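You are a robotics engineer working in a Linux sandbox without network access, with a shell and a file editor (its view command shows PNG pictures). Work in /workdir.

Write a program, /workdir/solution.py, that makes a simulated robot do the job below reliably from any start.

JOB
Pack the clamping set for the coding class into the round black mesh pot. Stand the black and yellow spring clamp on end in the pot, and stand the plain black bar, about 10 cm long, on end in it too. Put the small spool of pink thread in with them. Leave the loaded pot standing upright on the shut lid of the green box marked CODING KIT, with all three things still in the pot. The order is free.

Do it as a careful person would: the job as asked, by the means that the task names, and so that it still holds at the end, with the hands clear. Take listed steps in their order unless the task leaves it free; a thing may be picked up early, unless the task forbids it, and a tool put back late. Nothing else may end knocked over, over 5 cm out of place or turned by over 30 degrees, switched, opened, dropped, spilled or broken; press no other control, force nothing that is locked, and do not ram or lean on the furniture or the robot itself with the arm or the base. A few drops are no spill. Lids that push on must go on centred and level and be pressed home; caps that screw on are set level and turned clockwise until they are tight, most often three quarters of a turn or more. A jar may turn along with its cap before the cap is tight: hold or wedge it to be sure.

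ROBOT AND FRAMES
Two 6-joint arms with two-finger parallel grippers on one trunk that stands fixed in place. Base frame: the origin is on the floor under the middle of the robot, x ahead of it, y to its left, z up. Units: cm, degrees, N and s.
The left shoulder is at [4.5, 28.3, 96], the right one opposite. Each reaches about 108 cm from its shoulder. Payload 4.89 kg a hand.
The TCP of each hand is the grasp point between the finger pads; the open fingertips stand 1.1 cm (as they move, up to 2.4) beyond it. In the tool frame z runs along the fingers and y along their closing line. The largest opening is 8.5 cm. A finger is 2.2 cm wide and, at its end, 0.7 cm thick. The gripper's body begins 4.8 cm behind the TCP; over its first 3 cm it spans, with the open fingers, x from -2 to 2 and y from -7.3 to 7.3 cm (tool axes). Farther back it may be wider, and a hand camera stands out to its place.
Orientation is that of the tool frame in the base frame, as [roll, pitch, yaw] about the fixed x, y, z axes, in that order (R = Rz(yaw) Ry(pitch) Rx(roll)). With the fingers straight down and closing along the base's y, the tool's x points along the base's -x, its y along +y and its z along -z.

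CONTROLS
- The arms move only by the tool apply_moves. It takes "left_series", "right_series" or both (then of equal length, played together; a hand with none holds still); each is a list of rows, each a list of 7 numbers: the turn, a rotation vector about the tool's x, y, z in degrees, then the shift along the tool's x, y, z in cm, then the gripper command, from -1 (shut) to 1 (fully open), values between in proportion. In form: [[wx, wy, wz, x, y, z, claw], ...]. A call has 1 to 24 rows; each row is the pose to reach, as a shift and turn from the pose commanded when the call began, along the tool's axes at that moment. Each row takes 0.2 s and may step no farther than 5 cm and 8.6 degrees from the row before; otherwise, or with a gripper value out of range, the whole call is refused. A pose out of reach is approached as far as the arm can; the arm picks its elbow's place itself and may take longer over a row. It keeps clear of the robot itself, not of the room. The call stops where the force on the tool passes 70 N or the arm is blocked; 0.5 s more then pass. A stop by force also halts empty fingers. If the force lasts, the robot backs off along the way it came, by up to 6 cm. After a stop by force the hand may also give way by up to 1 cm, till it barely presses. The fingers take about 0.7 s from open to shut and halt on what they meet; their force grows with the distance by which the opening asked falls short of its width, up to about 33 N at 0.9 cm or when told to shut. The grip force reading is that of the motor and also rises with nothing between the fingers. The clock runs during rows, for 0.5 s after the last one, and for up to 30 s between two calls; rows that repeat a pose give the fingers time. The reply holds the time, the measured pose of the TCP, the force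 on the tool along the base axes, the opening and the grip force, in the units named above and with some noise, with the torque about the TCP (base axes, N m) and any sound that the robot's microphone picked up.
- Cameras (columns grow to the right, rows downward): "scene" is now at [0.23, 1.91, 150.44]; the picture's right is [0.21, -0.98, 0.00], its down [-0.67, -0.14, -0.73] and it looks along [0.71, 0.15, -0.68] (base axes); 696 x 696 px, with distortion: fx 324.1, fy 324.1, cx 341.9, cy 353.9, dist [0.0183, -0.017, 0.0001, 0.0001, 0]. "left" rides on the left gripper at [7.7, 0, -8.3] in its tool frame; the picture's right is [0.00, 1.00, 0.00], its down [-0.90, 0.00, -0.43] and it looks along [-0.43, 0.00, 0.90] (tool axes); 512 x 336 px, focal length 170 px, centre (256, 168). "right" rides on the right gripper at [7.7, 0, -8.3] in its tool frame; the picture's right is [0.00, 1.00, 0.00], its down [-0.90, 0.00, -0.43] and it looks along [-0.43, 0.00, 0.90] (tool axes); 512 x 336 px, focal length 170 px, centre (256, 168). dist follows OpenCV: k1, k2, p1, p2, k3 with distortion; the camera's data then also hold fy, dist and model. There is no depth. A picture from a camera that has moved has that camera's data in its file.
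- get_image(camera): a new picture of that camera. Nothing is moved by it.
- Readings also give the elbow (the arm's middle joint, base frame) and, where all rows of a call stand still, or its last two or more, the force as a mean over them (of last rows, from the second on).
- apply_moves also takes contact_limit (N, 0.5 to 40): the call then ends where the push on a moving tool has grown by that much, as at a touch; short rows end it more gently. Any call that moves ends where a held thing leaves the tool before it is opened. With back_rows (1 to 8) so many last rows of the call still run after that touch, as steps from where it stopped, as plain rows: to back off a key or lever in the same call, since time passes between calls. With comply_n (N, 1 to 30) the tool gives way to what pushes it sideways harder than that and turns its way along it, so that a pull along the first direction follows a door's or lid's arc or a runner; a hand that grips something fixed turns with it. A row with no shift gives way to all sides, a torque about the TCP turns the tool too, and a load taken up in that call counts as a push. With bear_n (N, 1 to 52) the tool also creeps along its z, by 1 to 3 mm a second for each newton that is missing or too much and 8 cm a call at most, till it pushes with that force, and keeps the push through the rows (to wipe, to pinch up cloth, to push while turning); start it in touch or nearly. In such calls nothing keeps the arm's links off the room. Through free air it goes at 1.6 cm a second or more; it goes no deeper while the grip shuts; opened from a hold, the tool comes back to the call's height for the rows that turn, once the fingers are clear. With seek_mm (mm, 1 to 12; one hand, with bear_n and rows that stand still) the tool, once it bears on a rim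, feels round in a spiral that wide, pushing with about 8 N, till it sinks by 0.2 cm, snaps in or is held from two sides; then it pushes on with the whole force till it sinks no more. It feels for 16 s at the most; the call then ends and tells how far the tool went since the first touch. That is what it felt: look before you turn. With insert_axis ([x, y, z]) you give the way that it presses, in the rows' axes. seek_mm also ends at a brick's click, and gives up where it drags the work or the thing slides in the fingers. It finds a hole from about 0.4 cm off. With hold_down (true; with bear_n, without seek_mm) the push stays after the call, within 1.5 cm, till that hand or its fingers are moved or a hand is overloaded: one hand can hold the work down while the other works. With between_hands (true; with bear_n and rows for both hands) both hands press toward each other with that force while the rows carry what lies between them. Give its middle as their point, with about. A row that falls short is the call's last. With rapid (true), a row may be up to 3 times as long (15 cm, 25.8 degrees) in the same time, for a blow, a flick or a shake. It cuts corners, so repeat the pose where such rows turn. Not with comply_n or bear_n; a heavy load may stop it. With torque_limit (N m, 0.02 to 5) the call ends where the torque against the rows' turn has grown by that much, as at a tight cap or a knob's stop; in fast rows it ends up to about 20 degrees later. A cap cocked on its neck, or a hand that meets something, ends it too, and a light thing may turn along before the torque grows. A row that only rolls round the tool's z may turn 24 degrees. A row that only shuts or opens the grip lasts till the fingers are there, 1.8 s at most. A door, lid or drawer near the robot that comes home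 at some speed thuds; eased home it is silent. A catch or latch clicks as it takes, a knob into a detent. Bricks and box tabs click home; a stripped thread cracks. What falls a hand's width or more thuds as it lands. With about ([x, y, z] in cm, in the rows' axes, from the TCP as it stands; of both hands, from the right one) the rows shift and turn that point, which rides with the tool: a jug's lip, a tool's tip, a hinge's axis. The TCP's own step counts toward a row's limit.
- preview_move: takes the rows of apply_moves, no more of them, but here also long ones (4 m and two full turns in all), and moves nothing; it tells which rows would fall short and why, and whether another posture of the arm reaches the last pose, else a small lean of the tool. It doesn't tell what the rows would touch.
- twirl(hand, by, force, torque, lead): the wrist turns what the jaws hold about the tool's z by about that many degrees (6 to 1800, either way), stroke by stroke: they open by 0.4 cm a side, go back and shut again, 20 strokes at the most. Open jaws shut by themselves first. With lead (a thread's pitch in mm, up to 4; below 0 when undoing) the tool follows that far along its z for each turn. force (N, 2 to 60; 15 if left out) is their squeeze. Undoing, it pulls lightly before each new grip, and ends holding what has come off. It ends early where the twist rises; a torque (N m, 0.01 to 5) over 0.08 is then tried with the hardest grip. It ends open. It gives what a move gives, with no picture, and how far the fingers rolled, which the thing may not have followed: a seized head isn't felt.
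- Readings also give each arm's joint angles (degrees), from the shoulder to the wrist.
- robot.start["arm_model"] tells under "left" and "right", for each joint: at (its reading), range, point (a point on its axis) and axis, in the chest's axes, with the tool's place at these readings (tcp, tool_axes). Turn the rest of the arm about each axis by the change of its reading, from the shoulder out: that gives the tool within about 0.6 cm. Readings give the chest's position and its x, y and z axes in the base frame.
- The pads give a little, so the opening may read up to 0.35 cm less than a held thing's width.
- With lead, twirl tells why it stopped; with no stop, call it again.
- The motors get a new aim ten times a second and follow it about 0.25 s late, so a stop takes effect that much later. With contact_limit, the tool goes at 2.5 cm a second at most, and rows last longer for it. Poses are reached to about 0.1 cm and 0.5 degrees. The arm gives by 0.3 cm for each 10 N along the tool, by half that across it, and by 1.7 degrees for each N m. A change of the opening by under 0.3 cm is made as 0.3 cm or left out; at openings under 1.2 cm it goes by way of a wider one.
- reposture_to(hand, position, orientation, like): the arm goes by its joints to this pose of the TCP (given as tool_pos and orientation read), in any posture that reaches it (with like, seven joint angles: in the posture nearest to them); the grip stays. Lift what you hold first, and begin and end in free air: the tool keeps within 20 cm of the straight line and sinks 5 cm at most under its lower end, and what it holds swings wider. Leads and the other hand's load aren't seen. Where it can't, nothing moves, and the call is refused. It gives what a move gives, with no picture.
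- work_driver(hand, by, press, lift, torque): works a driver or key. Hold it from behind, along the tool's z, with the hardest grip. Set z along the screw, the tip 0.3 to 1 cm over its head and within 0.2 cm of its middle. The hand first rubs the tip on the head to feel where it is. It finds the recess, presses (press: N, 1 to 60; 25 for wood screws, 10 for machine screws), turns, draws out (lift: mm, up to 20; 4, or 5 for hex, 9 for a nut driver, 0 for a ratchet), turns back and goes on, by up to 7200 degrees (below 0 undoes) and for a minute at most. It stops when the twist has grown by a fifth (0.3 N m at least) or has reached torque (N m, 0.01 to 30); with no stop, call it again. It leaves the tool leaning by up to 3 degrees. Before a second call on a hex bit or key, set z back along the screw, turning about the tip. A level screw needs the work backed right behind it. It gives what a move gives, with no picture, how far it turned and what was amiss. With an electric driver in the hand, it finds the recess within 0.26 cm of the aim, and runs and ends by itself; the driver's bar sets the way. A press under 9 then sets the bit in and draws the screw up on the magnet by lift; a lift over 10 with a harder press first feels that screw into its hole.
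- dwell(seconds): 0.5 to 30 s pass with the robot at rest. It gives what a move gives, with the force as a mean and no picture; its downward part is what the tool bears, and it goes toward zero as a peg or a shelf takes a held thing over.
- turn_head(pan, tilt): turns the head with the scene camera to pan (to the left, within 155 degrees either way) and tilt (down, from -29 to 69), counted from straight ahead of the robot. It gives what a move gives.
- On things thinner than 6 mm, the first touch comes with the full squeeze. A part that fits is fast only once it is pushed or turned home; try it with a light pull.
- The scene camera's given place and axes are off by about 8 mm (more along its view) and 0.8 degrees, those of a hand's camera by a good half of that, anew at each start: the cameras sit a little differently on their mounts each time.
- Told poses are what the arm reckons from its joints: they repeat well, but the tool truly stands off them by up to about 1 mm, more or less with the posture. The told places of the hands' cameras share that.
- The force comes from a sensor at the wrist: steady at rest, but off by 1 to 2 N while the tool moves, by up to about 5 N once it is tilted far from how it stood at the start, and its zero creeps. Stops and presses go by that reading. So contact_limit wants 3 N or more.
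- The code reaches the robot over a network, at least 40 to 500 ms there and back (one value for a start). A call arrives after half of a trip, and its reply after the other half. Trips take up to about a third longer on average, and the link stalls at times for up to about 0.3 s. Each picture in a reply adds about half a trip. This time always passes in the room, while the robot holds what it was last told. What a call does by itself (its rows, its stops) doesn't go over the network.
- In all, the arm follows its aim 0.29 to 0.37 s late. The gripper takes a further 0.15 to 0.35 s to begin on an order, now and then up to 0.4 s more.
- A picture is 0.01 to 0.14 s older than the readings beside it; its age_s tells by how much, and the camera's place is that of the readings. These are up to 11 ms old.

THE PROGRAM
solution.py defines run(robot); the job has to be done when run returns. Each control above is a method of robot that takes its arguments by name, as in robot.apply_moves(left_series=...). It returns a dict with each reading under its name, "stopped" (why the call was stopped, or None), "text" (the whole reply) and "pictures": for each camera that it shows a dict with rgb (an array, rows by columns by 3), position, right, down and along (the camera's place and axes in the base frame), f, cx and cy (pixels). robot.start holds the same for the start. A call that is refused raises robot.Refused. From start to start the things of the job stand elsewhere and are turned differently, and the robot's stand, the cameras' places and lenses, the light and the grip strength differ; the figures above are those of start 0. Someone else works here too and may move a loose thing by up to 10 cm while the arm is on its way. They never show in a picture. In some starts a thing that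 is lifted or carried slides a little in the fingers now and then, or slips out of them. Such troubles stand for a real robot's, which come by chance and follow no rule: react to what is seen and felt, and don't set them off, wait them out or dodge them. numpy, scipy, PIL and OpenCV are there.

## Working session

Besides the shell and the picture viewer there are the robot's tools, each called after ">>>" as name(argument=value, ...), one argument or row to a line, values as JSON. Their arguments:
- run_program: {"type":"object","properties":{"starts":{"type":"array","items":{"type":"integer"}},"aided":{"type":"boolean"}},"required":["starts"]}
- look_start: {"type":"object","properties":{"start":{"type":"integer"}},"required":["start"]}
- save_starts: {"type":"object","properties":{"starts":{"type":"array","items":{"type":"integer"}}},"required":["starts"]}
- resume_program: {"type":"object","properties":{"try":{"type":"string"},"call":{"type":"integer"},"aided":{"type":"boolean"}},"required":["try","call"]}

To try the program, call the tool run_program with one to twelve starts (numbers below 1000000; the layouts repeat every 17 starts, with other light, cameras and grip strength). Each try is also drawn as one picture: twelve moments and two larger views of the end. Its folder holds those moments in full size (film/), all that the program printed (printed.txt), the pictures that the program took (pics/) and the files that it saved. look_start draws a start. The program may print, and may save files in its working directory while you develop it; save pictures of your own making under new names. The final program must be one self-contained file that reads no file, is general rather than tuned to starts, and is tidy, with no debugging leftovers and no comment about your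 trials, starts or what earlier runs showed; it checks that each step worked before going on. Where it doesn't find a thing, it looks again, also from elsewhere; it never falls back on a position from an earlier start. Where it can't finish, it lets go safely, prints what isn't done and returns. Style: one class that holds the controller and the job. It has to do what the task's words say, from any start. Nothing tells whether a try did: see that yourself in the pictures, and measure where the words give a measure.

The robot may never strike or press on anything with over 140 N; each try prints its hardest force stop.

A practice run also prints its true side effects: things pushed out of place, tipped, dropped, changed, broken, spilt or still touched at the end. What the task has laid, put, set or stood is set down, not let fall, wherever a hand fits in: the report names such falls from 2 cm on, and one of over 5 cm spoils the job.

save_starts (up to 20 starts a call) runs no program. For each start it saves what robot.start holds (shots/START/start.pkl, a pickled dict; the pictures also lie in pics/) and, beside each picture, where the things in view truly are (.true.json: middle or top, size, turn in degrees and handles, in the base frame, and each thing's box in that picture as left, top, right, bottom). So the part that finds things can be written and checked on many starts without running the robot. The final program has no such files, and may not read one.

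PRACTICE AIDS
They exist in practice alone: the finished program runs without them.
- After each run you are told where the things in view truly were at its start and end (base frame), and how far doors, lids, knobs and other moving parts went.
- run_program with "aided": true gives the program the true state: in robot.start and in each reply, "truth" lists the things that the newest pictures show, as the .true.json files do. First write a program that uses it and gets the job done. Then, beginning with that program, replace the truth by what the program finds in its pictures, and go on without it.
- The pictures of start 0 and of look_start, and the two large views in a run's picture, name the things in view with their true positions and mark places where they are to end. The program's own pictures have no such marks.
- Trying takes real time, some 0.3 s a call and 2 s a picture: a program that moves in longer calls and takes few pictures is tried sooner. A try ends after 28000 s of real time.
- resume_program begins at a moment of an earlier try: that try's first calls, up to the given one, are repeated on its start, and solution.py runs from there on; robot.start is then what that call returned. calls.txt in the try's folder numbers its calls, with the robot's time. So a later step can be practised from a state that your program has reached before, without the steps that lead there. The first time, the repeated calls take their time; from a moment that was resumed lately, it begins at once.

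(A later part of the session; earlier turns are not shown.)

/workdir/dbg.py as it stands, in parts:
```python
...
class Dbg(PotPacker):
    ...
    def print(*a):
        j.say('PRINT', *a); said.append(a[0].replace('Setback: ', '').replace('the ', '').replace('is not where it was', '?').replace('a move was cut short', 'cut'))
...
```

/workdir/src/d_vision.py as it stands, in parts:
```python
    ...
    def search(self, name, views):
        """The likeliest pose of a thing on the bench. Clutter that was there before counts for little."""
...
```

>>> run_program(
  starts=[106,107,108,109,110,111,112,113,115,116,117,118],
  aided=true,
)

```text
start 106: the program ran to its end; ended at 832 s after 436 calls; force stops 0; side effects: none; picture: runs/045_start106/film.png
truly, at the start (base frame, cm): thread spool middle [64.4, -8.7, 83.6], turned -145.0 degrees; pen pot middle [54.2, 17.1, 86.4], turned -94.0 degrees; spring clamp middle [58.3, 65.2, 82.7], turned 57.0 degrees; black spacer bar middle [69.4, 13.6, 82.4], turned -119.0 degrees; kit box middle [92.0, 11.3, 103.4], turned -91.0 degrees
truly, at the end (base frame, cm): thread spool middle [60.9, -0.4, 82.9], turned 30.0 degrees; pen pot middle [54.0, 35.0, 86.4], turned -119.0 degrees; spring clamp middle [58.3, 65.2, 82.7], turned 57.0 degrees; black spacer bar middle [69.4, 13.6, 82.4], turned -119.0 degrees; kit box middle [92.0, 11.3, 103.4], turned -91.0 degrees; lamp pouch middle [45.6, -45.2, 82.3], turned -48.0 degrees; fan pouch middle [52.0, -57.1, 83.6], turned -60.0 degrees
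truly, parts that move: spray bottle trigger turns from 0 (shut) to 20 (open) degrees: -0 at the start, -0 to -0 on the way, -0 at the end; science class set lid turns from 0 (shut) to 130 (open) degrees: -0 at the start, -0 to -0 on the way, -0 at the end; coding kit lid turns from 0 (shut) to 130 (open) degrees: -0 at the start, -0 to -0 on the way, -0 at the end; first circuits lid turns from 0 (shut) to 130 (open) degrees: -0 at the start, -0 to -0 on the way, -0 at the end; motors kit lid turns from 0 (shut) to 130 (open) degrees: -0 at the start, -0 to -0 on the way, -0 at the end
cut. spool is off its place. cut.x2 pot ?.x3 pot is off its place. pot has slipped out. pot is off its place. cut. pot is off its place. cut. Not done: spool is not in pot; bar is not in pot; clamp is not in pot; pot does not stand on lid.

start 107: the program ran to its end; ended at 967 s after 605 calls; force stops 0; side effects: thread on the floor; picture: runs/045_start107/film.png
truly, at the start (base frame, cm): thread spool middle [52.3, -24.3, 83.6], turned -132.0 degrees; pen pot middle [49.6, 10.8, 86.4], turned -119.0 degrees; spring clamp middle [63.5, 28.3, 82.7], turned 160.0 degrees; black spacer bar middle [64.8, -0.6, 82.4], turned -170.0 degrees; kit box middle [92.0, 6.3, 103.4], turned -91.0 degrees
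truly, at the end (base frame, cm): thread spool middle [39.5, -21.3, 1.4], turned 91.0 degrees; pen pot middle [49.6, 10.8, 86.4], turned -119.0 degrees; spring clamp middle [63.5, 28.3, 82.7], turned 160.0 degrees; black spacer bar middle [64.8, -0.6, 82.4], turned -170.0 degrees; kit box middle [92.0, 6.3, 103.4], turned -91.0 degrees; lamp pouch middle [45.6, -50.2, 82.3], turned -48.0 degrees
truly, parts that move: spray bottle trigger turns from 0 (shut) to 20 (open) degrees: -0 at the start, -0 to -0 on the way, -0 at the end; science class set lid turns from 0 (shut) to 130 (open) degrees: -0 at the start, -0 to -0 on the way, -0 at the end; coding kit lid turns from 0 (shut) to 130 (open) degrees: -0 at the start, -0 to -0 on the way, -0 at the end; first circuits lid turns from 0 (shut) to 130 (open) degrees: -0 at the start, -0 to -0 on the way, -0 at the end; motors kit lid turns from 0 (shut) to 130 (open) degrees: -0 at the start, -0 to -0 on the way, -0 at the end; test key slides from 0 (shut) to 2 (open) mm: -0 at the start, -0 to -0 on the way, -0 at the end; tester spring contact slides from 0 (shut) to 4 (open) mm: -0 at the start, -0 to -0 on the way, -0 at the end
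cut. spool ?.x21 spool is off its place. spool ?.x2 Not done: spool is not in pot; bar is not in pot; clamp is not in pot; pot does not stand on lid.

start 108: the program ran to its end; ended at 359 s after 177 calls; force stops 0; side effects: none; picture: runs/045_start108/film.png
truly, at the start (base frame, cm): thread spool middle [58.1, 10.4, 83.6], turned -81.0 degrees; pen pot middle [72.0, 5.5, 86.4], turned 160.0 degrees; spring clamp middle [72.5, 28.3, 82.7], turned -168.0 degrees; black spacer bar middle [55.0, -26.3, 82.4], turned 2.0 degrees; kit box middle [97.0, 6.3, 103.4], turned -91.0 degrees
truly, at the end (base frame, cm): thread spool middle [98.7, 6.1, 109.2], turned -116.0 degrees; pen pot middle [96.7, 7.1, 111.6], turned 178.0 degrees; spring clamp middle [97.6, 5.2, 114.6], turned -161.0 degrees; black spacer bar middle [98.3, 9.2, 112.1], turned -34.0 degrees; kit box middle [97.0, 6.3, 103.4], turned -91.0 degrees; lamp pouch middle [50.6, -50.2, 82.3], turned -48.0 degrees
truly, parts that move: science class set lid turns from 0 (shut) to 130 (open) degrees: -0 at the start, -0 to -0 on the way, -0 at the end; coding kit lid turns from 0 (shut) to 130 (open) degrees: -0 at the start, -0 to -0 on the way, -0 at the end; motors kit lid turns from 0 (shut) to 130 (open) degrees: -0 at the start, -0 to -0 on the way, -0 at the end; first circuits lid turns from 0 (shut) to 130 (open) degrees: -0 at the start, -0 to -0 on the way, -0 at the end; spray bottle trigger turns from 0 (shut) to 20 (open) degrees: -0 at the start, -0 to -0 on the way, -0 at the end; middle window handle turns from 0 (shut) to 110 (open) degrees: -0 at the start, -0 to -0 on the way, -0 at the end
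Done.

start 109: the program ran to its end; ended at 313 s after 176 calls; force stops 0; side effects: none; picture: runs/045_start109/film.png
truly, at the start (base frame, cm): thread spool middle [51.0, 12.4, 83.6], turned -101.0 degrees; pen pot middle [63.4, 12.1, 86.4], turned -82.0 degrees; spring clamp middle [71.6, 28.0, 82.7], turned 72.0 degrees; black spacer bar middle [54.8, 3.3, 82.4], turned 7.0 degrees; kit box middle [92.0, 6.3, 103.4], turned -91.0 degrees
truly, at the end (base frame, cm): thread spool middle [92.4, 4.0, 109.2], turned -136.0 degrees; pen pot middle [90.4, 5.0, 111.6], turned -76.0 degrees; spring clamp middle [91.2, 2.9, 114.6], turned -165.0 degrees; black spacer bar middle [92.0, 6.8, 112.1], turned 144.0 degrees; kit box middle [92.0, 6.3, 103.4], turned -91.0 degrees; lamp pouch middle [45.6, -50.2, 82.3], turned -48.0 degrees
truly, parts that move: spray bottle trigger turns from 0 (shut) to 20 (open) degrees: -0 at the start, -0 to -0 on the way, -0 at the end; science class set lid turns from 0 (shut) to 130 (open) degrees: -0 at the start, -0 to -0 on the way, -0 at the end; coding kit lid turns from 0 (shut) to 130 (open) degrees: -0 at the start, -0 to -0 on the way, -0 at the end; motors kit lid turns from 0 (shut) to 130 (open) degrees: -0 at the start, -0 to -0 on the way, -0 at the end; first circuits lid turns from 0 (shut) to 130 (open) degrees: -0 at the start, -0 to -0 on the way, -0 at the end; middle window handle turns from 0 (shut) to 110 (open) degrees: -0 at the start, -0 to -0 on the way, -0 at the end
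Done.

start 110: the program ran to its end; ended at 324 s after 183 calls; force stops 0; side effects: none; picture: runs/045_start110/film.png
truly, at the start (base frame, cm): thread spool middle [56.1, -16.9, 83.6], turned -66.0 degrees; pen pot middle [65.4, 16.1, 86.4], turned 111.0 degrees; spring clamp middle [60.9, 39.9, 82.7], turned -21.0 degrees; black spacer bar middle [64.3, -9.7, 82.4], turned -164.0 degrees; kit box middle [92.0, 11.3, 103.4], turned -91.0 degrees; spray bottle trigger middle [84.0, 27.7, 104.0], turned to -0.0 degrees (shut 0.0, open 20.0)
truly, at the end (base frame, cm): thread spool middle [90.9, 8.5, 109.2], turned -91.0 degrees; pen pot middle [90.5, 10.6, 111.6], turned 115.0 degrees; spring clamp middle [88.2, 9.6, 114.7], turned 140.0 degrees; black spacer bar middle [93.0, 10.6, 112.1], turned 91.0 degrees; kit box middle [92.0, 11.3, 103.4], turned -91.0 degrees; lamp pouch middle [45.6, -45.2, 82.3], turned -48.0 degrees; fan pouch middle [52.0, -57.1, 83.6], turned -60.0 degrees
truly, parts that move: spray bottle trigger turns from 0 (shut) to 20 (open) degrees: -0 at the start, -0 to -0 on the way, -0 at the end; science class set lid turns from 0 (shut) to 130 (open) degrees: -0 at the start, -0 to -0 on the way, -0 at the end; coding kit lid turns from 0 (shut) to 130 (open) degrees: -0 at the start, -0 to -0 on the way, -0 at the end; motors kit lid turns from 0 (shut) to 130 (open) degrees: -0 at the start, -0 to -0 on the way, -0 at the end; first circuits lid turns from 0 (shut) to 130 (open) degrees: -0 at the start, -0 to -0 on the way, -0 at the end; middle window handle turns from 0 (shut) to 110 (open) degrees: -0 at the start, -0 to -0 on the way, -0 at the end
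bar ?. Done.

start 111: the program ran to its end; ended at 313 s after 153 calls; force stops 0; side effects: none; picture: runs/045_start111/film.png
truly, at the start (base frame, cm): thread spool middle [47.5, -24.5, 83.6], turned -24.0 degrees; pen pot middle [50.0, 7.7, 86.4], turned -157.0 degrees; spring clamp middle [48.7, 40.7, 82.7], turned 42.0 degrees; black spacer bar middle [60.5, -5.2, 82.4], turned 133.0 degrees; kit box middle [87.0, 11.3, 103.4], turned -91.0 degrees
truly, at the end (base frame, cm): thread spool middle [86.6, 8.9, 109.2], turned -95.0 degrees; pen pot middle [85.7, 10.8, 111.6], turned 179.0 degrees; spring clamp middle [85.0, 8.8, 114.6], turned 157.0 degrees; black spacer bar middle [88.0, 11.2, 112.1], turned -77.0 degrees; kit box middle [87.0, 11.3, 103.4], turned -91.0 degrees; lamp pouch middle [40.6, -45.2, 82.3], turned -48.0 degrees; fan pouch middle [47.0, -57.1, 83.6], turned -60.0 degrees; beeper pouch middle [46.6, -49.7, 82.2], turned -30.0 degrees; dial pouch middle [47.0, -59.0, 82.2], turned -52.0 degrees
truly, parts that move: spray bottle trigger turns from 0 (shut) to 20 (open) degrees: -0 at the start, -0 to -0 on the way, -0 at the end; science class set lid turns from 0 (shut) to 130 (open) degrees: -0 at the start, -0 to -0 on the way, -0 at the end; coding kit lid turns from 0 (shut) to 130 (open) degrees: -0 at the start, -0 to -0 on the way, -0 at the end; first circuits lid turns from 0 (shut) to 130 (open) degrees: -0 at the start, -0 to -0 on the way, -0 at the end; motors kit lid turns from 0 (shut) to 130 (open) degrees: -0 at the start, -0 to -0 on the way, -0 at the end; middle window handle turns from 0 (shut) to 110 (open) degrees: -0 at the start, -0 to -0 on the way, -0 at the end
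Done.

start 112: the program ran to its end; ended at 395 s after 217 calls; force stops 0; side effects: none; picture: runs/045_start112/film.png
truly, at the start (base frame, cm): thread spool middle [65.3, -6.2, 83.6], turned 98.0 degrees; pen pot middle [61.2, 14.9, 86.4], turned -138.0 degrees; spring clamp middle [70.8, 42.7, 82.7], turned -82.0 degrees; black spacer bar middle [53.2, -21.4, 82.4], turned 29.0 degrees; kit box middle [97.0, 11.3, 103.4], turned -91.0 degrees
truly, at the end (base frame, cm): thread spool middle [97.1, 9.4, 109.2], turned 55.0 degrees; pen pot middle [95.7, 10.7, 111.6], turned -139.0 degrees; spring clamp middle [95.8, 8.5, 114.6], turned -178.0 degrees; black spacer bar middle [97.5, 12.1, 112.1], turned -47.0 degrees; kit box middle [97.0, 11.3, 103.4], turned -91.0 degrees
truly, parts that move: spray bottle trigger turns from 0 (shut) to 20 (open) degrees: -0 at the start, -0 to -0 on the way, -0 at the end; science class set lid turns from 0 (shut) to 130 (open) degrees: -0 at the start, -0 to -0 on the way, -0 at the end; coding kit lid turns from 0 (shut) to 130 (open) degrees: -0 at the start, -0 to -0 on the way, -0 at the end; first circuits lid turns from 0 (shut) to 130 (open) degrees: -0 at the start, -0 to -0 on the way, -0 at the end; motors kit lid turns from 0 (shut) to 130 (open) degrees: -0 at the start, -0 to -0 on the way, -0 at the end; middle window handle turns from 0 (shut) to 110 (open) degrees: -0 at the start, -0 to -0 on the way, -0 at the end
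cut. Done.

start 113: the program ran to its end; ended at 359 s after 178 calls; force stops 0; side effects: none; picture: runs/045_start113/film.png
truly, at the start (base frame, cm): thread spool middle [46.9, -17.0, 83.6], turned 158.0 degrees; pen pot middle [59.3, 2.7, 86.4], turned 99.0 degrees; spring clamp middle [59.1, 25.6, 82.7], turned 166.0 degrees; black spacer bar middle [69.3, -18.6, 82.4], turned 104.0 degrees; kit box middle [92.0, 6.3, 103.4], turned -91.0 degrees
truly, at the end (base frame, cm): thread spool middle [92.5, 3.8, 109.2], turned 108.0 degrees; pen pot middle [90.8, 4.9, 111.6], turned 101.0 degrees; spring clamp middle [91.3, 2.8, 114.6], turned -170.0 degrees; black spacer bar middle [92.5, 6.4, 112.1], turned 136.0 degrees; kit box middle [92.0, 6.3, 103.4], turned -91.0 degrees; lamp pouch middle [45.6, -50.2, 82.3], turned -48.0 degrees
truly, parts that move: spray bottle trigger turns from 0 (shut) to 20 (open) degrees: -0 at the start, -0 to -0 on the way, -0 at the end; science class set lid turns from 0 (shut) to 130 (open) degrees: -0 at the start, -0 to -0 on the way, -0 at the end; coding kit lid turns from 0 (shut) to 130 (open) degrees: -0 at the start, -0 to -0 on the way, -0 at the end; first circuits lid turns from 0 (shut) to 130 (open) degrees: -0 at the start, -0 to -0 on the way, -0 at the end; motors kit lid turns from 0 (shut) to 130 (open) degrees: -0 at the start, -0 to -0 on the way, -0 at the end; middle window handle turns from 0 (shut) to 110 (open) degrees: -0 at the start, -0 to -0 on the way, -0 at the end
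Done.

start 115: the program ran to its end; ended at 328 s after 186 calls; force stops 0; side effects: none; picture: runs/045_start115/film.png
truly, at the start (base frame, cm): thread spool middle [49.7, 6.9, 83.6], turned -152.0 degrees; pen pot middle [69.7, 5.1, 86.4], turned 6.0 degrees; spring clamp middle [57.7, 24.9, 82.7], turned -121.0 degrees; black spacer bar middle [68.5, -20.1, 82.4], turned 55.0 degrees; kit box middle [92.0, 6.3, 103.4], turned -91.0 degrees
truly, at the end (base frame, cm): thread spool middle [92.0, 3.8, 109.2], turned 158.0 degrees; pen pot middle [90.6, 5.4, 111.6], turned 11.0 degrees; spring clamp middle [90.6, 3.3, 114.6], turned 176.0 degrees; black spacer bar middle [92.7, 6.5, 112.1], turned -58.0 degrees; kit box middle [92.0, 6.3, 103.4], turned -91.0 degrees; lamp pouch middle [45.6, -50.2, 82.3], turned -48.0 degrees
truly, parts that move: spray bottle trigger turns from 0 (shut) to 20 (open) degrees: -0 at the start, -0 to -0 on the way, -0 at the end; science class set lid turns from 0 (shut) to 130 (open) degrees: -0 at the start, -0 to -0 on the way, -0 at the end; coding kit lid turns from 0 (shut) to 130 (open) degrees: -0 at the start, -0 to -0 on the way, -0 at the end; motors kit lid turns from 0 (shut) to 130 (open) degrees: -0 at the start, -0 to -0 on the way, -0 at the end; first circuits lid turns from 0 (shut) to 130 (open) degrees: -0 at the start, -0 to -0 on the way, -0 at the end; middle window handle turns from 0 (shut) to 110 (open) degrees: -0 at the start, -0 to -0 on the way, -0 at the end
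spool ?. pot ?. Done.

start 116: the program ran to its end; ended at 318 s after 153 calls; force stops 0; side effects: none; picture: runs/045_start116/film.png
truly, at the start (base frame, cm): thread spool middle [70.7, -2.0, 83.6], turned -1.0 degrees; pen pot middle [60.3, 3.3, 86.4], turned -27.0 degrees; spring clamp middle [57.5, 38.4, 82.7], turned 10.0 degrees; black spacer bar middle [72.5, -14.2, 82.4], turned -132.0 degrees; kit box middle [97.0, 1.3, 103.4], turned -91.0 degrees
truly, at the end (base frame, cm): thread spool middle [97.1, -0.2, 109.2], turned -123.0 degrees; pen pot middle [95.3, 1.0, 111.6], turned -25.0 degrees; spring clamp middle [95.8, -1.2, 114.6], turned -170.0 degrees; black spacer bar middle [96.9, 2.3, 112.1], turned 133.0 degrees; kit box middle [97.0, 1.3, 103.4], turned -91.0 degrees
truly, parts that move: spray bottle trigger turns from 0 (shut) to 20 (open) degrees: -0 at the start, -0 to -0 on the way, -0 at the end; science class set lid turns from 0 (shut) to 130 (open) degrees: -0 at the start, -0 to -0 on the way, -0 at the end; coding kit lid turns from 0 (shut) to 130 (open) degrees: -0 at the start, -0 to -0 on the way, -0 at the end; first circuits lid turns from 0 (shut) to 130 (open) degrees: -0 at the start, -0 to -0 on the way, -0 at the end; motors kit lid turns from 0 (shut) to 130 (open) degrees: -0 at the start, -0 to -0 on the way, -0 at the end; middle window handle turns from 0 (shut) to 110 (open) degrees: -0 at the start, -0 to -0 on the way, -0 at the end
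Done.

start 117: the program ran to its end; ended at 430 s after 234 calls; force stops 0; side effects: none; picture: runs/045_start117/film.png
truly, at the start (base frame, cm): thread spool middle [75.6, 9.6, 83.6], turned 40.0 degrees; pen pot middle [73.5, -5.1, 86.4], turned 175.0 degrees; spring clamp middle [68.1, 23.4, 82.7], turned -9.0 degrees; black spacer bar middle [56.9, -4.7, 82.4], turned -99.0 degrees; kit box middle [97.0, 6.3, 103.4], turned -91.0 degrees
truly, at the end (base frame, cm): thread spool middle [97.3, 6.4, 109.2], turned 101.0 degrees; pen pot middle [95.8, 4.8, 111.6], turned -176.0 degrees; spring clamp middle [96.0, 2.6, 114.6], turned -177.0 degrees; black spacer bar middle [97.5, 3.8, 112.2], turned -31.0 degrees; kit box middle [97.0, 6.3, 103.4], turned -91.0 degrees; lamp pouch middle [50.6, -50.2, 82.3], turned -48.0 degrees
truly, parts that move: science class set lid turns from 0 (shut) to 130 (open) degrees: -0 at the start, -0 to -0 on the way, -0 at the end; motors kit lid turns from 0 (shut) to 130 (open) degrees: -0 at the start, -0 to -0 on the way, -0 at the end; coding kit lid turns from 0 (shut) to 130 (open) degrees: -0 at the start, -0 to -0 on the way, -0 at the end; first circuits lid turns from 0 (shut) to 130 (open) degrees: -0 at the start, -0 to -0 on the way, -0 at the end; spray bottle trigger turns from 0 (shut) to 20 (open) degrees: -0 at the start, -0 to -0 on the way, -0 at the end; middle window handle turns from 0 (shut) to 110 (open) degrees: -0 at the start, -0 to -0 on the way, -0 at the end
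cut.x2 Done.

start 118: the program ran to its end; ended at 299 s after 162 calls; force stops 0; side effects: none; picture: runs/045_start118/film.png
truly, at the start (base frame, cm): thread spool middle [53.9, -11.6, 83.6], turned -42.0 degrees; pen pot middle [59.8, -2.5, 86.4], turned -73.0 degrees; spring clamp middle [49.3, 33.6, 82.7], turned -159.0 degrees; black spacer bar middle [63.5, -15.8, 82.4], turned 87.0 degrees; kit box middle [87.0, 1.3, 103.4], turned -91.0 degrees; spray bottle trigger middle [79.0, 17.7, 104.0], turned to -0.0 degrees (shut 0.0, open 20.0)
truly, at the end (base frame, cm): thread spool middle [87.9, -1.0, 109.2], turned -93.0 degrees; pen pot middle [86.3, 0.5, 111.6], turned -77.0 degrees; spring clamp middle [86.5, -1.7, 114.6], turned -176.0 degrees; black spacer bar middle [88.2, 2.0, 112.1], turned -46.0 degrees; kit box middle [87.0, 1.3, 103.4], turned -91.0 degrees; lamp pouch middle [40.6, -55.2, 82.3], turned -48.0 degrees; light sensor pouch middle [44.9, -47.0, 82.2], turned -119.0 degrees; beeper pouch middle [46.6, -59.7, 82.2], turned -30.0 degrees; fan pouch middle [47.0, -67.1, 83.6], turned -60.0 degrees
truly, parts that move: spray bottle trigger turns from 0 (shut) to 20 (open) degrees: -0 at the start, -0 to -0 on the way, -0 at the end; science class set lid turns from 0 (shut) to 130 (open) degrees: -0 at the start, -0 to -0 on the way, -0 at the end; coding kit lid turns from 0 (shut) to 130 (open) degrees: -0 at the start, -0 to -0 on the way, -0 at the end; motors kit lid turns from 0 (shut) to 130 (open) degrees: -0 at the start, -0 to -0 on the way, -0 at the end; first circuits lid turns from 0 (shut) to 130 (open) degrees: -0 at the start, -0 to -0 on the way, -0 at the end; middle window handle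 turns from 0 (shut) to 110 (open) degrees: -0 at the start, -0 to -0 on the way, -0 at the end
pot is off its place. Done.
```

```bash
cd /workdir && cut -c1-210 runs/045_start106/trace.txt | sed -n '6,130p'
```

```text
  46.8 PIC 17 inspect_pot/overlook pot:[54.2, 17.1, 86.4] t0 z81.5
  46.8   fit pot 0/2 found [0.81, 1.0, 0.9] m 0.36 moved [0.2, 0.0] err [0.16, 0.05, 0.0] 
  46.8 plan spool right tilt 16.0 slot -44.0 cpu 0.36
  56.4 PIC 18 take pot:[54.2, 17.1, 86.4] t0 z81.5
  56.4   fit spool 0/1 found [0.5, 0.82, 1.0] m 0.48 moved [0.63, 0.0] err [0.17, -0.05, 0.05] 
  56.4   fit spool 3/12 found [0.32, 0.61] m 0.37 moved [1.07, 3.41] err [-1.06, 0.41, -0.7] NONE
  59.3 PIC 19 take pot:[54.2, 17.1, 86.4] t0 z81.5
  59.3   fit spool 0/1 found [0.59, 1.0, 1.0] m 0.58 moved [0.03, 0.0] err [0.14, -0.04, 0.05] 
  59.3   fit spool 3/12 found [0.38, 0.44] m 0.31 moved [0.7, 5.13] err [-0.54, -0.53, -0.7] NONE
  65.5   grip 2.8 36.4
  69.4 PIC 20 take spool:[64.4, -8.7, 97.6] t0 z95.5 pot:[54.2, 17.1, 86.4] t0 z81.5
  70.9 plan spool right tilt 16.0 slot -44.0 cpu 0.3
  73.8   STOP right stopped in row 9 (right hand): the held thing left the tool; the commanded pose is now the measured one short [-0.04, 0.01, 0.04] F [-0.6, 0.1, -0.2] op 0.0 z 98.65
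  73.8 PRINT Setback: a move was cut short.
  80.0 PIC 21 inspect_pot/overlook pot:[54.2, 17.1, 86.4] t0 z81.5
  80.0   fit pot 0/2 found [0.8, 0.92, 0.87] m 0.42 moved [0.04, 0.0] err [0.19, 0.07, 0.0] 
  80.0   fit spool 11/12 found [0.0, 0.77, 0.0] m 0.09 moved [1.99, 5.78] err [-4.45, 11.07, 0.4] NONE
  80.0   fit spool 9/10 found [0.0, 0.59, 0.83] m 0.16 moved [2.19, 0.0] err [-2.85, 9.98, 1.15] 
 100.7 search spool [60.5, 6.5, 83.65] true [60.4, 5.0, 82.9] 90
 103.4 PIC 31 seek/overlook pot:[54.2, 17.1, 86.4] t0 z81.5
 103.4   fit spool 0/1 found [1.0, 0.0, 0.0] m 0.18 moved [1.7, 0.0] err [0.01, -0.19, 0.75] 
 103.4   fit spool 5/12 found [0.8, 0.64] m 0.59 moved [1.64, 7.17] err [0.23, 0.09, 0.0] 
 103.4 PRINT Setback: the spool is off its place.
 106.9 PIC 32 inspect_pot/overlook pot:[54.2, 17.1, 86.4] t0 z81.5
 106.9   fit pot 0/2 found [0.8, 0.92, 0.9] m 0.43 moved [0.04, 0.0] err [0.17, 0.04, 0.0] 
 109.3 PIC 33 make_room/overlook pot:[54.2, 17.1, 86.4] t0 z81.5
 109.3   fit spool 0/1 found [0.84, 0.13, 0.0] m 0.21 moved [0.55, 0.0] err [-0.08, -0.37, 0.75] 
 109.3   fit spool 0/13 found [0.85, 0.64] m 0.62 moved [0.07, 1.0] err [0.25, 0.01, 0.0] 
 120.0 PIC 34 make_room/take pot:[54.2, 17.1, 86.4] t0 z81.5
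 120.0   fit pot 0/2 found [0.63, 1.0, 0.93] m 0.49 moved [0.02, 0.0] err [0.16, 0.06, 0.0] 
 122.7 PIC 35 make_room/take pot:[54.2, 17.1, 86.4] t0 z81.5
 122.7   fit pot 0/2 found [0.62, 1.0, 0.81] m 0.46 moved [0.06, 0.0] err [0.11, 0.03, 0.0] 
 130.7   grip 7.97 36.6
 134.6 PIC 36 make_room/take pot:[54.3, 17.2, 100.4] t0 z95.5
 143.8 PIC 37 put_aside pot:[54.0, 15.1, 100.3] t1 z95.4
 153.1   STOP left touch short [0.01, 0.08, 2.45] F [1.3, -2.4, 1.1] op 7.97 z 89.15
 162.5 PIC 38 inspect_pot/overlook pot:[54.0, 15.1, 86.4] t0 z81.5
 162.5   fit pot 0/2 found [0.81, 1.0, 0.84] m 0.35 moved [0.21, 0.0] err [0.15, 0.05, 0.0] 
 164.9 PIC 39 make_room/overlook pot:[54.0, 15.1, 86.4] t0 z81.5
 164.9   fit spool 0/1 found [1.0, 0.14, 0.0] m 0.21 moved [0.39, 0.0] err [-0.01, -0.27, 0.75] 
 164.9   fit spool 0/13 found [0.85, 0.64] m 0.59 moved [0.06, 0.42] err [0.32, -0.0, 0.0] 
 170.8 PIC 40 make_room/take pot:[54.0, 15.1, 86.4] t0 z81.5
 170.8   fit pot 0/2 found [0.64, 0.96, 0.89] m 0.44 moved [0.08, 0.0] err [0.18, 0.12, 0.0] 
 173.5 PIC 41 make_room/take pot:[54.0, 15.1, 86.4] t0 z81.5
 173.5   fit pot 0/2 found [0.64, 1.0, 0.8] m 0.43 moved [0.15, 0.0] err [0.19, -0.03, 0.0] 
 182.2   grip 7.97 36.1
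 186.0 PIC 42 make_room/take pot:[54.0, 15.0, 100.4] t0 z95.5
 194.8 PIC 43 put_aside pot:[54.0, 15.1, 100.3] t0 z95.4
 204.0   STOP left touch short [-0.03, -0.03, 2.55] F [1.4, -2.2, 1.2] op 7.97 z 89.25
 213.2 PIC 44 inspect_pot/overlook pot:[54.0, 15.1, 86.4] t0 z81.5
 213.2   fit pot 0/2 found [0.76, 0.94, 0.91] m 0.36 moved [0.24, 0.0] err [0.19, 0.05, 0.0] 
 215.6 PIC 45 make_room/overlook pot:[54.0, 15.1, 86.4] t0 z81.5
 215.6   fit spool 0/1 found [0.89, 0.07, 0.0] m 0.21 moved [0.52, 0.0] err [-0.05, -0.37, 0.75] 
 215.6   fit spool 0/13 found [0.8, 0.64] m 0.6 moved [0.14, 2.74] err [0.26, 0.01, 0.0] 
 220.5 PIC 46 make_room/take pot:[54.0, 15.1, 86.4] t0 z81.5
 220.5   fit pot 0/2 found [0.72, 0.96, 0.99] m 0.47 moved [0.06, 0.0] err [0.16, 0.11, 0.0] 
 223.2 PIC 47 make_room/take pot:[54.0, 15.1, 86.4] t0 z81.5
 223.2   fit pot 0/2 found [0.66, 0.97, 0.84] m 0.45 moved [0.12, 0.0] err [0.15, -0.01, 0.0] 
 230.9   grip 7.97 36.5
 234.7 PIC 48 make_room/take pot:[54.0, 15.0, 100.4] t0 z95.5
 243.8 PIC 49 put_aside pot:[54.0, 15.1, 100.4] t0 z95.4
 248.4   STOP left stopped in row 9 (left hand): the held thing left the tool; the commanded pose is now the measured one short [0.04, -0.03, 3.83] F [1.1, -1.7, 0.3] op 5.88 z 95.53 heard: thud
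 248.4 PRINT Setback: a move was cut short.
 257.0 PIC 50 inspect_pot/overlook pot:[53.2, 16.8, 86.4] t0 z81.5
 257.0   fit pot 4/10 found [1.0, 0.04, 0.26] m 0.21 moved [0.1, 0.15] err [11.6, -7.01, -0.9] NONE
 257.0   fit pot 0/2 found [0.84, 0.98, 0.93] m 0.33 moved [2.06, 0.0] err [0.21, 0.14, 0.0] 
 262.9 PIC 51 make_room/overlook pot:[53.2, 16.8, 86.4] t0 z81.5
 262.9   fit spool 0/1 found [1.0, 0.07, 0.0] m 0.21 moved [0.33, 0.0] err [0.05, -0.23, 0.75] 
 262.9   fit spool 0/13 found [0.8, 0.64] m 0.6 moved [0.07, 0.96] err [0.3, 0.03, 0.0] 
 267.5 PIC 52 make_room/take pot:[53.2, 16.8, 86.4] t0 z81.5
 267.5   fit pot 0/2 found [0.68, 0.98, 0.93] m 0.44 moved [0.11, 0.0] err [0.12, 0.18, 0.0] 
 270.1 PIC 53 make_room/take pot:[53.2, 16.8, 86.4] t0 z81.5
 270.1   fit pot 0/2 found [0.6, 0.97, 0.81] m 0.46 moved [0.16, 0.0] err [0.2, 0.04, 0.0] 
 277.9   grip 7.8 37.1
 281.7 PIC 54 make_room/take pot:[53.2, 16.8, 100.4] t0 z95.5
 290.5 PIC 55 put_aside pot:[54.0, 15.2, 100.4] t0 z95.4
 299.8   STOP left touch short [-0.02, -0.02, 2.5] F [1.2, -2.2, 0.5] op 7.8 z 89.2
 308.8 PIC 56 inspect_pot/overlook pot:[54.0, 15.2, 86.4] t0 z81.5
 308.8   fit pot 0/2 found [0.78, 0.96, 0.83] m 0.35 moved [0.23, 0.0] err [0.08, 0.02, 0.0] 
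 311.1 PIC 57 make_room/overlook pot:[54.0, 15.2, 86.4] t0 z81.5
 311.1   fit spool 0/1 found [1.0, 0.14, 0.0] m 0.22 moved [0.34, 0.0] err [0.05, -0.21, 0.75] 
 311.1   fit spool 0/13 found [0.8, 0.64] m 0.6 moved [0.04, 0.23] err [0.33, 0.02, 0.0] 
 316.7 PIC 58 make_room/take pot:[54.0, 15.2, 86.4] t0 z81.5
 316.7   fit pot 0/2 found [0.62, 1.0, 0.97] m 0.48 moved [0.08, 0.0] err [0.15, 0.04, 0.0] 
 319.5 PIC 59 make_room/take pot:[54.0, 15.2, 86.4] t0 z81.5
 319.5   fit pot 0/2 found [0.63, 1.0, 0.83] m 0.46 moved [0.08, 0.0] err [0.14, -0.04, 0.0] 
 328.2   grip 7.8 36.9
 332.0 PIC 60 make_room/take pot:[54.0, 15.1, 100.4] t0 z95.5
 340.6 PIC 61 put_aside pot:[54.0, 15.2, 100.4] t0 z95.4
 349.9   STOP left touch short [0.0, 0.01, 2.59] F [1.2, -2.1, 1.2] op 7.8 z 89.29
 359.3 PIC 62 inspect_pot/overlook pot:[54.0, 15.2, 86.4] t0 z81.5
 359.3   fit pot 0/2 found [0.81, 0.96, 0.81] m 0.36 moved [0.26, 0.0] err [0.18, -0.01, 0.0] 
 361.6 PIC 63 make_room/overlook pot:[54.0, 15.2, 86.4] t0 z81.5
 361.6   fit spool 0/1 found [0.95, 0.21, 0.0] m 0.23 moved [0.43, 0.0] err [0.07, -0.32, 0.75] 
 361.6   fit spool 0/13 found [0.8, 0.64] m 0.59 moved [0.07, 1.13] err [0.29, 0.06, 0.0] 
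 366.4 PIC 64 make_room/take pot:[54.0, 15.2, 86.4] t0 z81.5
 366.4   fit pot 0/2 found [0.63, 1.0, 0.89] m 0.44 moved [0.04, 0.0] err [0.18, 0.03, 0.0] 
 369.0 PIC 65 make_room/take pot:[54.0, 15.2, 86.4] t0 z81.5
 369.0   fit pot 0/2 found [0.64, 0.95, 0.74] m 0.42 moved [0.09, 0.0] err [0.13, -0.05, 0.0] 
 376.7   grip 7.8 36.3
 380.5 PIC 66 make_room/take pot:[54.0, 15.1, 100.4] t0 z95.5
 389.1 PIC 67 put_aside pot:[54.0, 15.1, 100.4] t0 z95.5
 398.3   STOP left touch short [-0.02, 0.02, 2.56] F [0.9, -2.2, 1.0] op 7.8 z 89.26
 407.5 PIC 68 inspect_pot/overlook pot:[54.0, 15.1, 86.4] t0 z81.5
 407.5   fit pot 0/2 found [0.79, 0.88, 0.93] m 0.35 moved [0.23, 0.0] err [0.13, 0.09, 0.0] 
 409.9 PIC 69 make_room/overlook pot:[54.0, 15.1, 86.4] t0 z81.5
 409.9   fit spool 0/1 found [1.0, 0.21, 0.0] m 0.22 moved [0.37, 0.0] err [0.06, -0.23, 0.75] 
 409.9   fit spool 0/13 found [0.8, 0.64] m 0.6 moved [0.03, 0.46] err [0.31, 0.04, 0.0] 
 414.8 PIC 70 make_room/take pot:[54.0, 15.1, 86.4] t0 z81.5
 414.8   fit pot 0/2 found [0.7, 0.96, 0.96] m 0.44 moved [0.1, 0.0] err [0.06, 0.16, 0.0] 
 417.5 PIC 71 make_room/take pot:[54.0, 15.1, 86.4] t0 z81.5
 417.5   fit pot 0/2 found [0.7, 0.95, 0.84] m 0.46 moved [0.17, 0.0] err [0.16, 0.02, 0.0] 
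 425.4   grip 7.76 36.7
 429.2 PIC 72 make_room/take pot:[54.0, 15.1, 100.4] t0 z95.5
 438.1 PIC 73 put_aside pot:[54.0, 15.1, 100.3] t0 z95.4
 445.2   STOP left touch short [0.0, -0.0, 4.61] F [1.0, -2.0, 1.8] op 7.71 z 91.31
 454.4 PIC 74 inspect_pot/overlook pot:[54.0, 14.6, 86.4] t0 z81.5
 454.4   fit pot 0/2 found [0.79, 0.96, 0.8] m 0.36 moved [0.45, 0.0] err [0.17, -0.02, 0.0] 
 456.8 PIC 75 make_room/overlook pot:[54.0, 14.6, 86.4] t0 z81.5
 456.8   fit spool 0/1 found [1.0, 0.14, 0.0] m 0.21 moved [0.46, 0.0] err [0.02, -0.31, 0.75] 
 456.8   fit spool 0/13 found [0.8, 0.64] m 0.58 moved [0.09, 0.52] err [0.25, 0.02, 0.0] 
 461.4 PIC 76 make_room/take pot:[54.0, 14.6, 86.4] t0 z81.5
 461.4   fit pot 0/2 found [0.62, 0.98, 0.93] m 0.45 moved [0.07, 0.0] err [0.17, 0.05, 0.0] 
 464.2 PIC 77 make_room/take pot:[54.0, 14.6, 86.4] t0 z81.5
 464.2   fit pot 0/2 found [0.66, 0.95, 0.79] m 0.45 moved [0.1, 0.0] err [0.21, -0.04, 0.0] 
```

```bash
cd /workdir && cut -c1-250 runs/045_start107/trace.txt | sed -n '5,24p'
```

```text
  47.0 survey lid [90.84, 5.45, 107.0] true [92.0, 6.3, 103.4] mount [-0.05, 0.57, -0.34] [-0.16, -0.48, 1.29]
  55.6 PIC 17 inspect_pot/overlook pot:[49.6, 10.8, 86.4] t0 z81.5
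  55.6   fit pot 0/2 found [0.8, 0.92, 0.9] m 0.37 moved [0.22, 0.0] err [-0.03, -0.1, 0.0] 
  55.6 plan spool right tilt 16.0 slot -44.0 cpu 0.57
  65.2 PIC 18 take pot:[49.6, 10.8, 86.4] t0 z81.5
  65.2   fit spool 0/1 found [0.48, 1.0, 1.0] m 0.44 moved [0.53, 0.0] err [0.23, -0.18, 0.05] 
  65.2   fit spool 3/12 found [0.31, 0.68] m 0.41 moved [1.05, 3.79] err [-1.08, 0.31, -0.7] NONE
  68.4 PIC 19 take pot:[49.6, 10.8, 86.4] t0 z81.5
  68.4   fit spool 0/1 found [0.55, 0.81, 0.83] m 0.41 moved [0.11, 0.0] err [0.2, -0.07, 0.05] 
  68.4   fit spool 3/12 found [0.32, 0.38] m 0.28 moved [0.85, 3.79] err [-0.67, -0.56, -0.7] NONE
  75.2   grip 2.77 23.5
  79.4 PIC 20 take spool:[52.3, -24.3, 97.6] t0 z95.5 pot:[49.6, 10.8, 86.4] t0 z81.5
  81.1 plan spool right tilt 16.0 slot -44.0 cpu 0.51
  84.6   STOP right stopped in row 11 (right hand): the held thing left the tool; the commanded pose is now the measured one short [0.23, -0.57, 0.11] F [0.3, 0.0, -0.6] op 0.0 z 98.72 heard: thud, thud, thud
  84.6 PRINT Setback: a move was cut short.
  91.7 PIC 21 inspect_pot/overlook pot:[49.6, 10.8, 86.4] t0 z81.5
  91.7   fit pot 0/2 found [0.81, 0.93, 0.91] m 0.42 moved [0.21, 0.0] err [0.18, -0.15, 0.0] 
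  91.7   fit spool 4/12 found [0.0, 0.0, 0.85] m 0.1 moved [2.6, 3.12] err [13.1, 33.09, 81.9] NONE
  91.7   fit spool 3/10 found [0.0, 0.83, 0.67] m 0.19 moved [2.52, 0.0] err [12.94, 35.21, 82.65] 
 116.5 search spool [77.0, 63.5, 83.65] true [39.5, -21.3, 1.4] 90
```

```bash
cd /workdir && cat > t_slips.py <<'E'
import glob,re
n=0;tot=0
for f in sorted(glob.glob('runs/0[1-9]*/trace.txt')):
    T=open(f).read().split('\n')
    if any('DROP' in l for l in T): continue
    tot+=1; load=None; t0=None
    for i,l in enumerate(T):
        m=re.search(r'PIC \d+ (\S*take|put_aside|insert/present) .*?(\w+):\[([^\]]+)\] t\d+ z([\d.]+)',l)
        if 'grip' in l and 'PIC' not in l:
            w=float(l.split()[2]); load={True:'?'}[True]; load='pot' if w>7 else 'spool' if w>2.4 else 'bar/clamp'; t0=float(l.split()[0]); at=None
        if 'PIC' in l and 'take' in l and t0 is not None and at is None: at=l[l.find('take')+5:][:34]
        if 'left the tool' in l:
            z=re.search(r' z ([\d.]+)',l).group(1)
            nxt=[x for x in T[i:i+40] if 'search' in x][:1]
            print(f[5:-10],load,'dt',round(float(l.split()[0])-t0,1),'z',z,'|',at,'|',nxt[0][7:90] if nxt else '')
print(tot)
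E
python3 t_slips.py | cut -c1-170
```

```text
011_start3 bar/clamp dt 1.3 z 90.4 | None | search clamp [54.5, 19.5, 82.7] true [56.7, 18.2, 82.7] 2
011_start4 bar/clamp dt 6.6 z 109.81 | spool:[53.6, 18.1, 83.3] t90 z81.3 | search bar [62.0, 10.5, 82.4] true [62.6, 10.5, 82.4] 0
011_start5 bar/clamp dt 1.5 z 90.5 | None | search clamp [63.5, 29.5, 82.7] true [63.2, 27.7, 82.7] 2
011_start5 bar/clamp dt 406.4 z 126.94 | spool:[49.9, 10.5, 84.0] t0 z81.9  | 
011_start6 bar/clamp dt 1.7 z 90.86 | None | search clamp [72.0, 32.0, 82.7] true [72.4, 29.1, 82.7] 2
012_start3 bar/clamp dt 6.1 z 101.84 | spool:[54.7, -8.7, 84.0] t0 z81.9  | search bar [58.5, -16.0, 82.4] true [58.6, -16.2, 82.4] 180
012_start3 bar/clamp dt 5.1 z 98.44 | spool:[54.7, -8.7, 84.0] t0 z81.9  | search bar [58.0, -16.0, 82.4] true [57.9, -16.1, 82.4] 180
012_start4 bar/clamp dt 11.9 z 107.81 | spool:[55.3, 15.2, 84.0] t0 z81.9  | search bar [61.5, 18.0, 82.4] true [61.7, 17.5, 82.4] 0
012_start5 bar/clamp dt 34.7 z 110.79 | spool:[50.5, 9.7, 84.0] t0 z81.9 p | search pot [79.5, 12.0, 86.4] true [49.7, 10.6, 86.4] 0
014_start6 bar/clamp dt 9.4 z 100.61 | spool:[73.5, 4.2, 84.0] t0 z81.9 p | search bar [66.5, -16.0, 82.4] true [66.4, -15.7, 82.3] 90
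014_start6 pot dt 3.3 z 97.01 | None | search pot [63.5, -5.0, 86.4] true [62.8, -5.2, 86.4] 0
014_start6 pot dt 4.2 z 103.23 | None | search pot [70.5, 3.0, 86.4] true [69.6, 4.3, 85.4] 90
015_start12 spool dt 24.2 z 90.17 | spool:[72.9, -2.1, 97.6] t0 z95.4  | 
015_start13 bar/clamp dt 65.5 z 108.37 | spool:[71.4, 3.8, 84.0] t0 z81.9 p | search bar [58.5, -7.5, 82.4] true [58.4, -8.0, 82.4] 180
015_start8 bar/clamp dt 3.2 z 93.72 | None | search clamp [58.0, 36.0, 82.7] true [58.8, 38.5, 82.7] 2
017_start11 bar/clamp dt 10.6 z 97.45 | spool:[60.7, 4.1, 84.0] t0 z81.9 p | search bar [69.0, -19.0, 82.4] true [69.0, -18.7, 82.4] 0
017_start11 bar/clamp dt 2.9 z 90.9 | None | search bar [69.0, -19.0, 82.4] true [68.9, -18.7, 82.4] 0
017_start11 bar/clamp dt 12.3 z 106.53 | spool:[60.7, 4.1, 84.0] t0 z81.9 p | search bar [59.5, 2.5, 82.4] true [73.3, 13.9, 82.4] 180
017_start11 pot dt 3.2 z 98.06 | None | 
017_start11 pot dt 3.1 z 97.32 | None | 
022_start38 spool dt 10.9 z 99.01 | spool:[64.3, -8.7, 97.6] t0 z95.5  | search spool [77.0, 70.0, 83.65] true [15.9, -9.1, 6.0] 90
022_start40 spool dt 15.9 z 108.41 | spool:[58.1, 10.4, 97.6] t0 z95.5  | search spool [64.0, -2.5, 83.65] true [64.2, -3.2, 82.9] 90
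022_start42 spool dt 3.5 z 96.82 | None | search spool [53.0, -19.5, 83.65] true [51.8, -20.7, 82.9] 90
022_start42 bar/clamp dt 3.4 z 93.84 | None | search clamp [58.0, 36.5, 82.7] true [58.9, 38.5, 82.7] 2
022_start43 spool dt 8.1 z 99.75 | spool:[47.5, -24.4, 97.7] t0 z95.5 | search spool [44.0, -7.0, 83.65] true [43.5, -8.0, 82.9] 90
022_start44 bar/clamp dt 2.5 z 90.35 | None | search clamp [68.0, 42.0, 82.7] true [70.1, 43.0, 82.7] 2
023_start36 bar/clamp dt 16.8 z 111.41 | spool:[68.2, 1.7, 84.0] t0 z81.9 p | search bar [77.0, 11.0, 82.4] true [77.4, 10.9, 82.4] 0
023_start36 bar/clamp dt 21.8 z 92.47 | spool:[68.2, 1.7, 84.0] t0 z81.9 p | search bar [69.5, 20.5, 82.4] true [70.2, 20.7, 82.4] 0
023_start36 bar/clamp dt 4.1 z 98.38 | None | search clamp [63.5, 59.5, 82.7] true [64.9, 58.5, 82.7] 2
024_start46 spool dt 3.0 z 96.12 | None | search spool [75.5, -5.0, 83.65] true [74.8, -4.6, 82.9] 90
024_start46 spool dt 3.2 z 94.04 | None | search spool [73.5, -4.5, 83.65] true [73.2, -5.1, 82.9] 90
024_start47 spool dt 22.9 z 89.57 | spool:[49.7, 6.9, 97.6] t0 z95.4 p | 
024_start50 bar/clamp dt 21.4 z 105.27 | spool:[61.2, -4.0, 84.0] t0 z81.9  | search bar [43.0, 5.5, 82.4] true [64.7, 16.6, 82.4] 180
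024_start50 bar/clamp dt 11.8 z 103.73 | spool:[61.2, -4.0, 84.0] t0 z81.9  | search bar [67.0, 13.0, 82.4] true [67.7, 13.0, 82.3] 90
027_start60 spool dt 20.8 z 90.83 | spool:[47.5, -24.5, 97.6] t0 z95.5 | 
027_start61 spool dt 16.3 z 90.85 | spool:[65.3, -6.2, 97.7] t0 z95.6  | search clamp [67.5, 43.0, 82.7] true [69.7, 43.6, 82.7] 2
027_start61 bar/clamp dt 2.9 z 92.51 | None | search clamp [67.5, 43.0, 82.7] true [69.7, 43.6, 82.7] 2
027_start66 bar/clamp dt 2.9 z 92.46 | None | search clamp [67.0, 20.0, 82.7] true [67.0, 22.0, 82.7] 2
027_start66 bar/clamp dt 2.9 z 92.87 | None | search clamp [66.5, 17.5, 82.7] true [66.3, 20.0, 82.7] 2
029_start59 bar/clamp dt 4.2 z 98.24 | None | search bar [64.0, -9.5, 82.4] true [64.3, -9.5, 82.4] 0
030_start47 spool dt 9.3 z 103.95 | spool:[49.6, 6.8, 97.6] t0 z95.5 p | search spool [61.5, 4.5, 83.65] true [60.7, 4.8, 82.9] 90
030_start61 bar/clamp dt 2.4 z 90.05 | None | search clamp [68.0, 42.5, 82.7] true [70.5, 42.8, 82.7] 2
030_start64 bar/clamp dt 3.5 z 95.96 | None | search clamp [55.0, 29.5, 82.7] true [56.6, 28.2, 82.7] 2
030_start64 pot dt 3.4 z 100.12 | None | 
031_start61 spool dt 3.0 z 96.46 | None | search spool [65.5, -0.5, 83.65] true [65.8, -0.9, 82.9] 90
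031_start64 spool dt 8.3 z 99.25 | spool:[49.7, 6.9, 97.7] t0 z95.5 p | search spool [74.5, -8.0, 83.65] true [74.0, -7.6, 83.6] 180
032_start47 spool dt 3.9 z 97.06 | None | search spool [54.0, 5.5, 83.65] true [53.9, 5.4, 82.9] 90
032_start47 spool dt 12.9 z 95.55 | spool:[54.0, 5.3, 96.9] t90 z94.9  | search spool [58.0, 15.0, 83.65] true [58.0, 14.3, 82.9] 90
032_start47 spool dt 3.7 z 93.57 | None | search spool [51.5, 10.5, 83.65] true [50.9, 11.0, 82.9] 90
032_start47 bar/clamp dt 3.3 z 90.08 | None | search bar [68.5, -20.5, 82.4] true [68.5, -20.2, 82.4] 0
033_start70 bar/clamp dt 12.0 z 105.15 | spool:[68.3, 1.7, 84.0] t0 z81.9 p | search bar [76.0, 12.5, 82.4] true [76.2, 12.6, 82.3] 90
033_start70 bar/clamp dt 15.7 z 105.52 | spool:[68.3, 1.7, 84.0] t0 z81.9 p | search bar [80.5, -7.0, 82.4] true [80.7, -7.0, 82.4] 180
033_start70 pot dt 12.4 z 103.27 | spool:[62.4, 6.7, 94.8] t0 z92.7 p | search bar [80.5, -7.5, 82.4] true [80.7, -7.0, 82.4] 180
033_start71 bar/clamp dt 2.9 z 91.3 | None | search bar [54.0, -21.5, 82.4] true [54.2, -21.2, 82.4] 0
033_start71 bar/clamp dt 4.3 z 98.29 | None | search bar [53.5, -6.5, 82.4] true [24.3, -27.5, 0.8] 90
035_start70 bar/clamp dt 9.4 z 101.12 | spool:[68.3, 1.7, 84.0] t0 z81.9 p | search bar [74.5, -9.0, 82.4] true [74.6, -9.0, 82.4] 180
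038_start70 pot dt 4.2 z 103.18 | None | 
043_start102 bar/clamp dt 3.0 z 91.98 | None | search bar [58.5, -5.0, 82.4] true [58.6, -4.9, 82.4] 0
043_start103 bar/clamp dt 2.9 z 92.82 | None | search clamp [56.5, 44.5, 82.7] true [58.3, 45.2, 82.7] 2
043_start94 bar/clamp dt 13.9 z 105.44 | spool:[51.7, 6.1, 84.0] t0 z81.9 p | search bar [42.5, 23.0, 82.4] true [63.5, 19.0, 82.3] 90
043_start94 bar/clamp dt 16.7 z 105.48 | spool:[51.7, 6.1, 84.0] t0 z81.9 p | search bar [53.5, 14.0, 82.4] true [52.9, 14.1, 82.3] 90
043_start97 spool dt 12.2 z 98.55 | spool:[72.9, -2.1, 97.6] t0 z95.4  | search bar [77.0, -17.5, 82.4] true [77.4, -18.3, 82.4] 0
043_start97 bar/clamp dt 3.8 z 98.38 | None | search bar [77.0, -17.5, 82.4] true [77.4, -18.3, 82.4] 0
045_start106 spool dt 8.3 z 98.65 | spool:[64.4, -8.7, 97.6] t0 z95.5  | search spool [60.5, 6.5, 83.65] true [60.4, 5.0, 82.9] 90
045_start106 pot dt 17.5 z 95.53 | pot:[54.0, 15.0, 100.4] t0 z95.5 | 
045_start106 pot dt 10.3 z 103.21 | pot:[54.0, 15.1, 100.4] t0 z95.5 | search pot [55.0, 49.5, 86.4] true [58.7, 50.3, 85.5] 90
045_start106 pot dt 2.9 z 93.67 | None | 
045_start106 spool dt 3.8 z 98.29 | None | 
045_start107 spool dt 9.4 z 98.72 | spool:[52.3, -24.3, 97.6] t0 z95.5 | search spool [77.0, 63.5, 83.65] true [39.5, -21.3, 1.4] 90
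045_start112 bar/clamp dt 19.0 z 104.14 | spool:[62.6, 13.6, 84.0] t0 z81.9  | search bar [65.5, 30.0, 82.4] true [66.3, 30.3, 82.4] 0
045_start117 bar/clamp dt 9.4 z 98.57 | spool:[74.6, -3.7, 84.0] t0 z81.9  | search bar [58.5, -4.5, 82.4] true [59.0, -4.2, 82.3] 90
045_start117 bar/clamp dt 3.8 z 97.77 | None | search bar [59.0, -4.0, 82.4] true [58.7, -4.3, 82.3] 90
130
```

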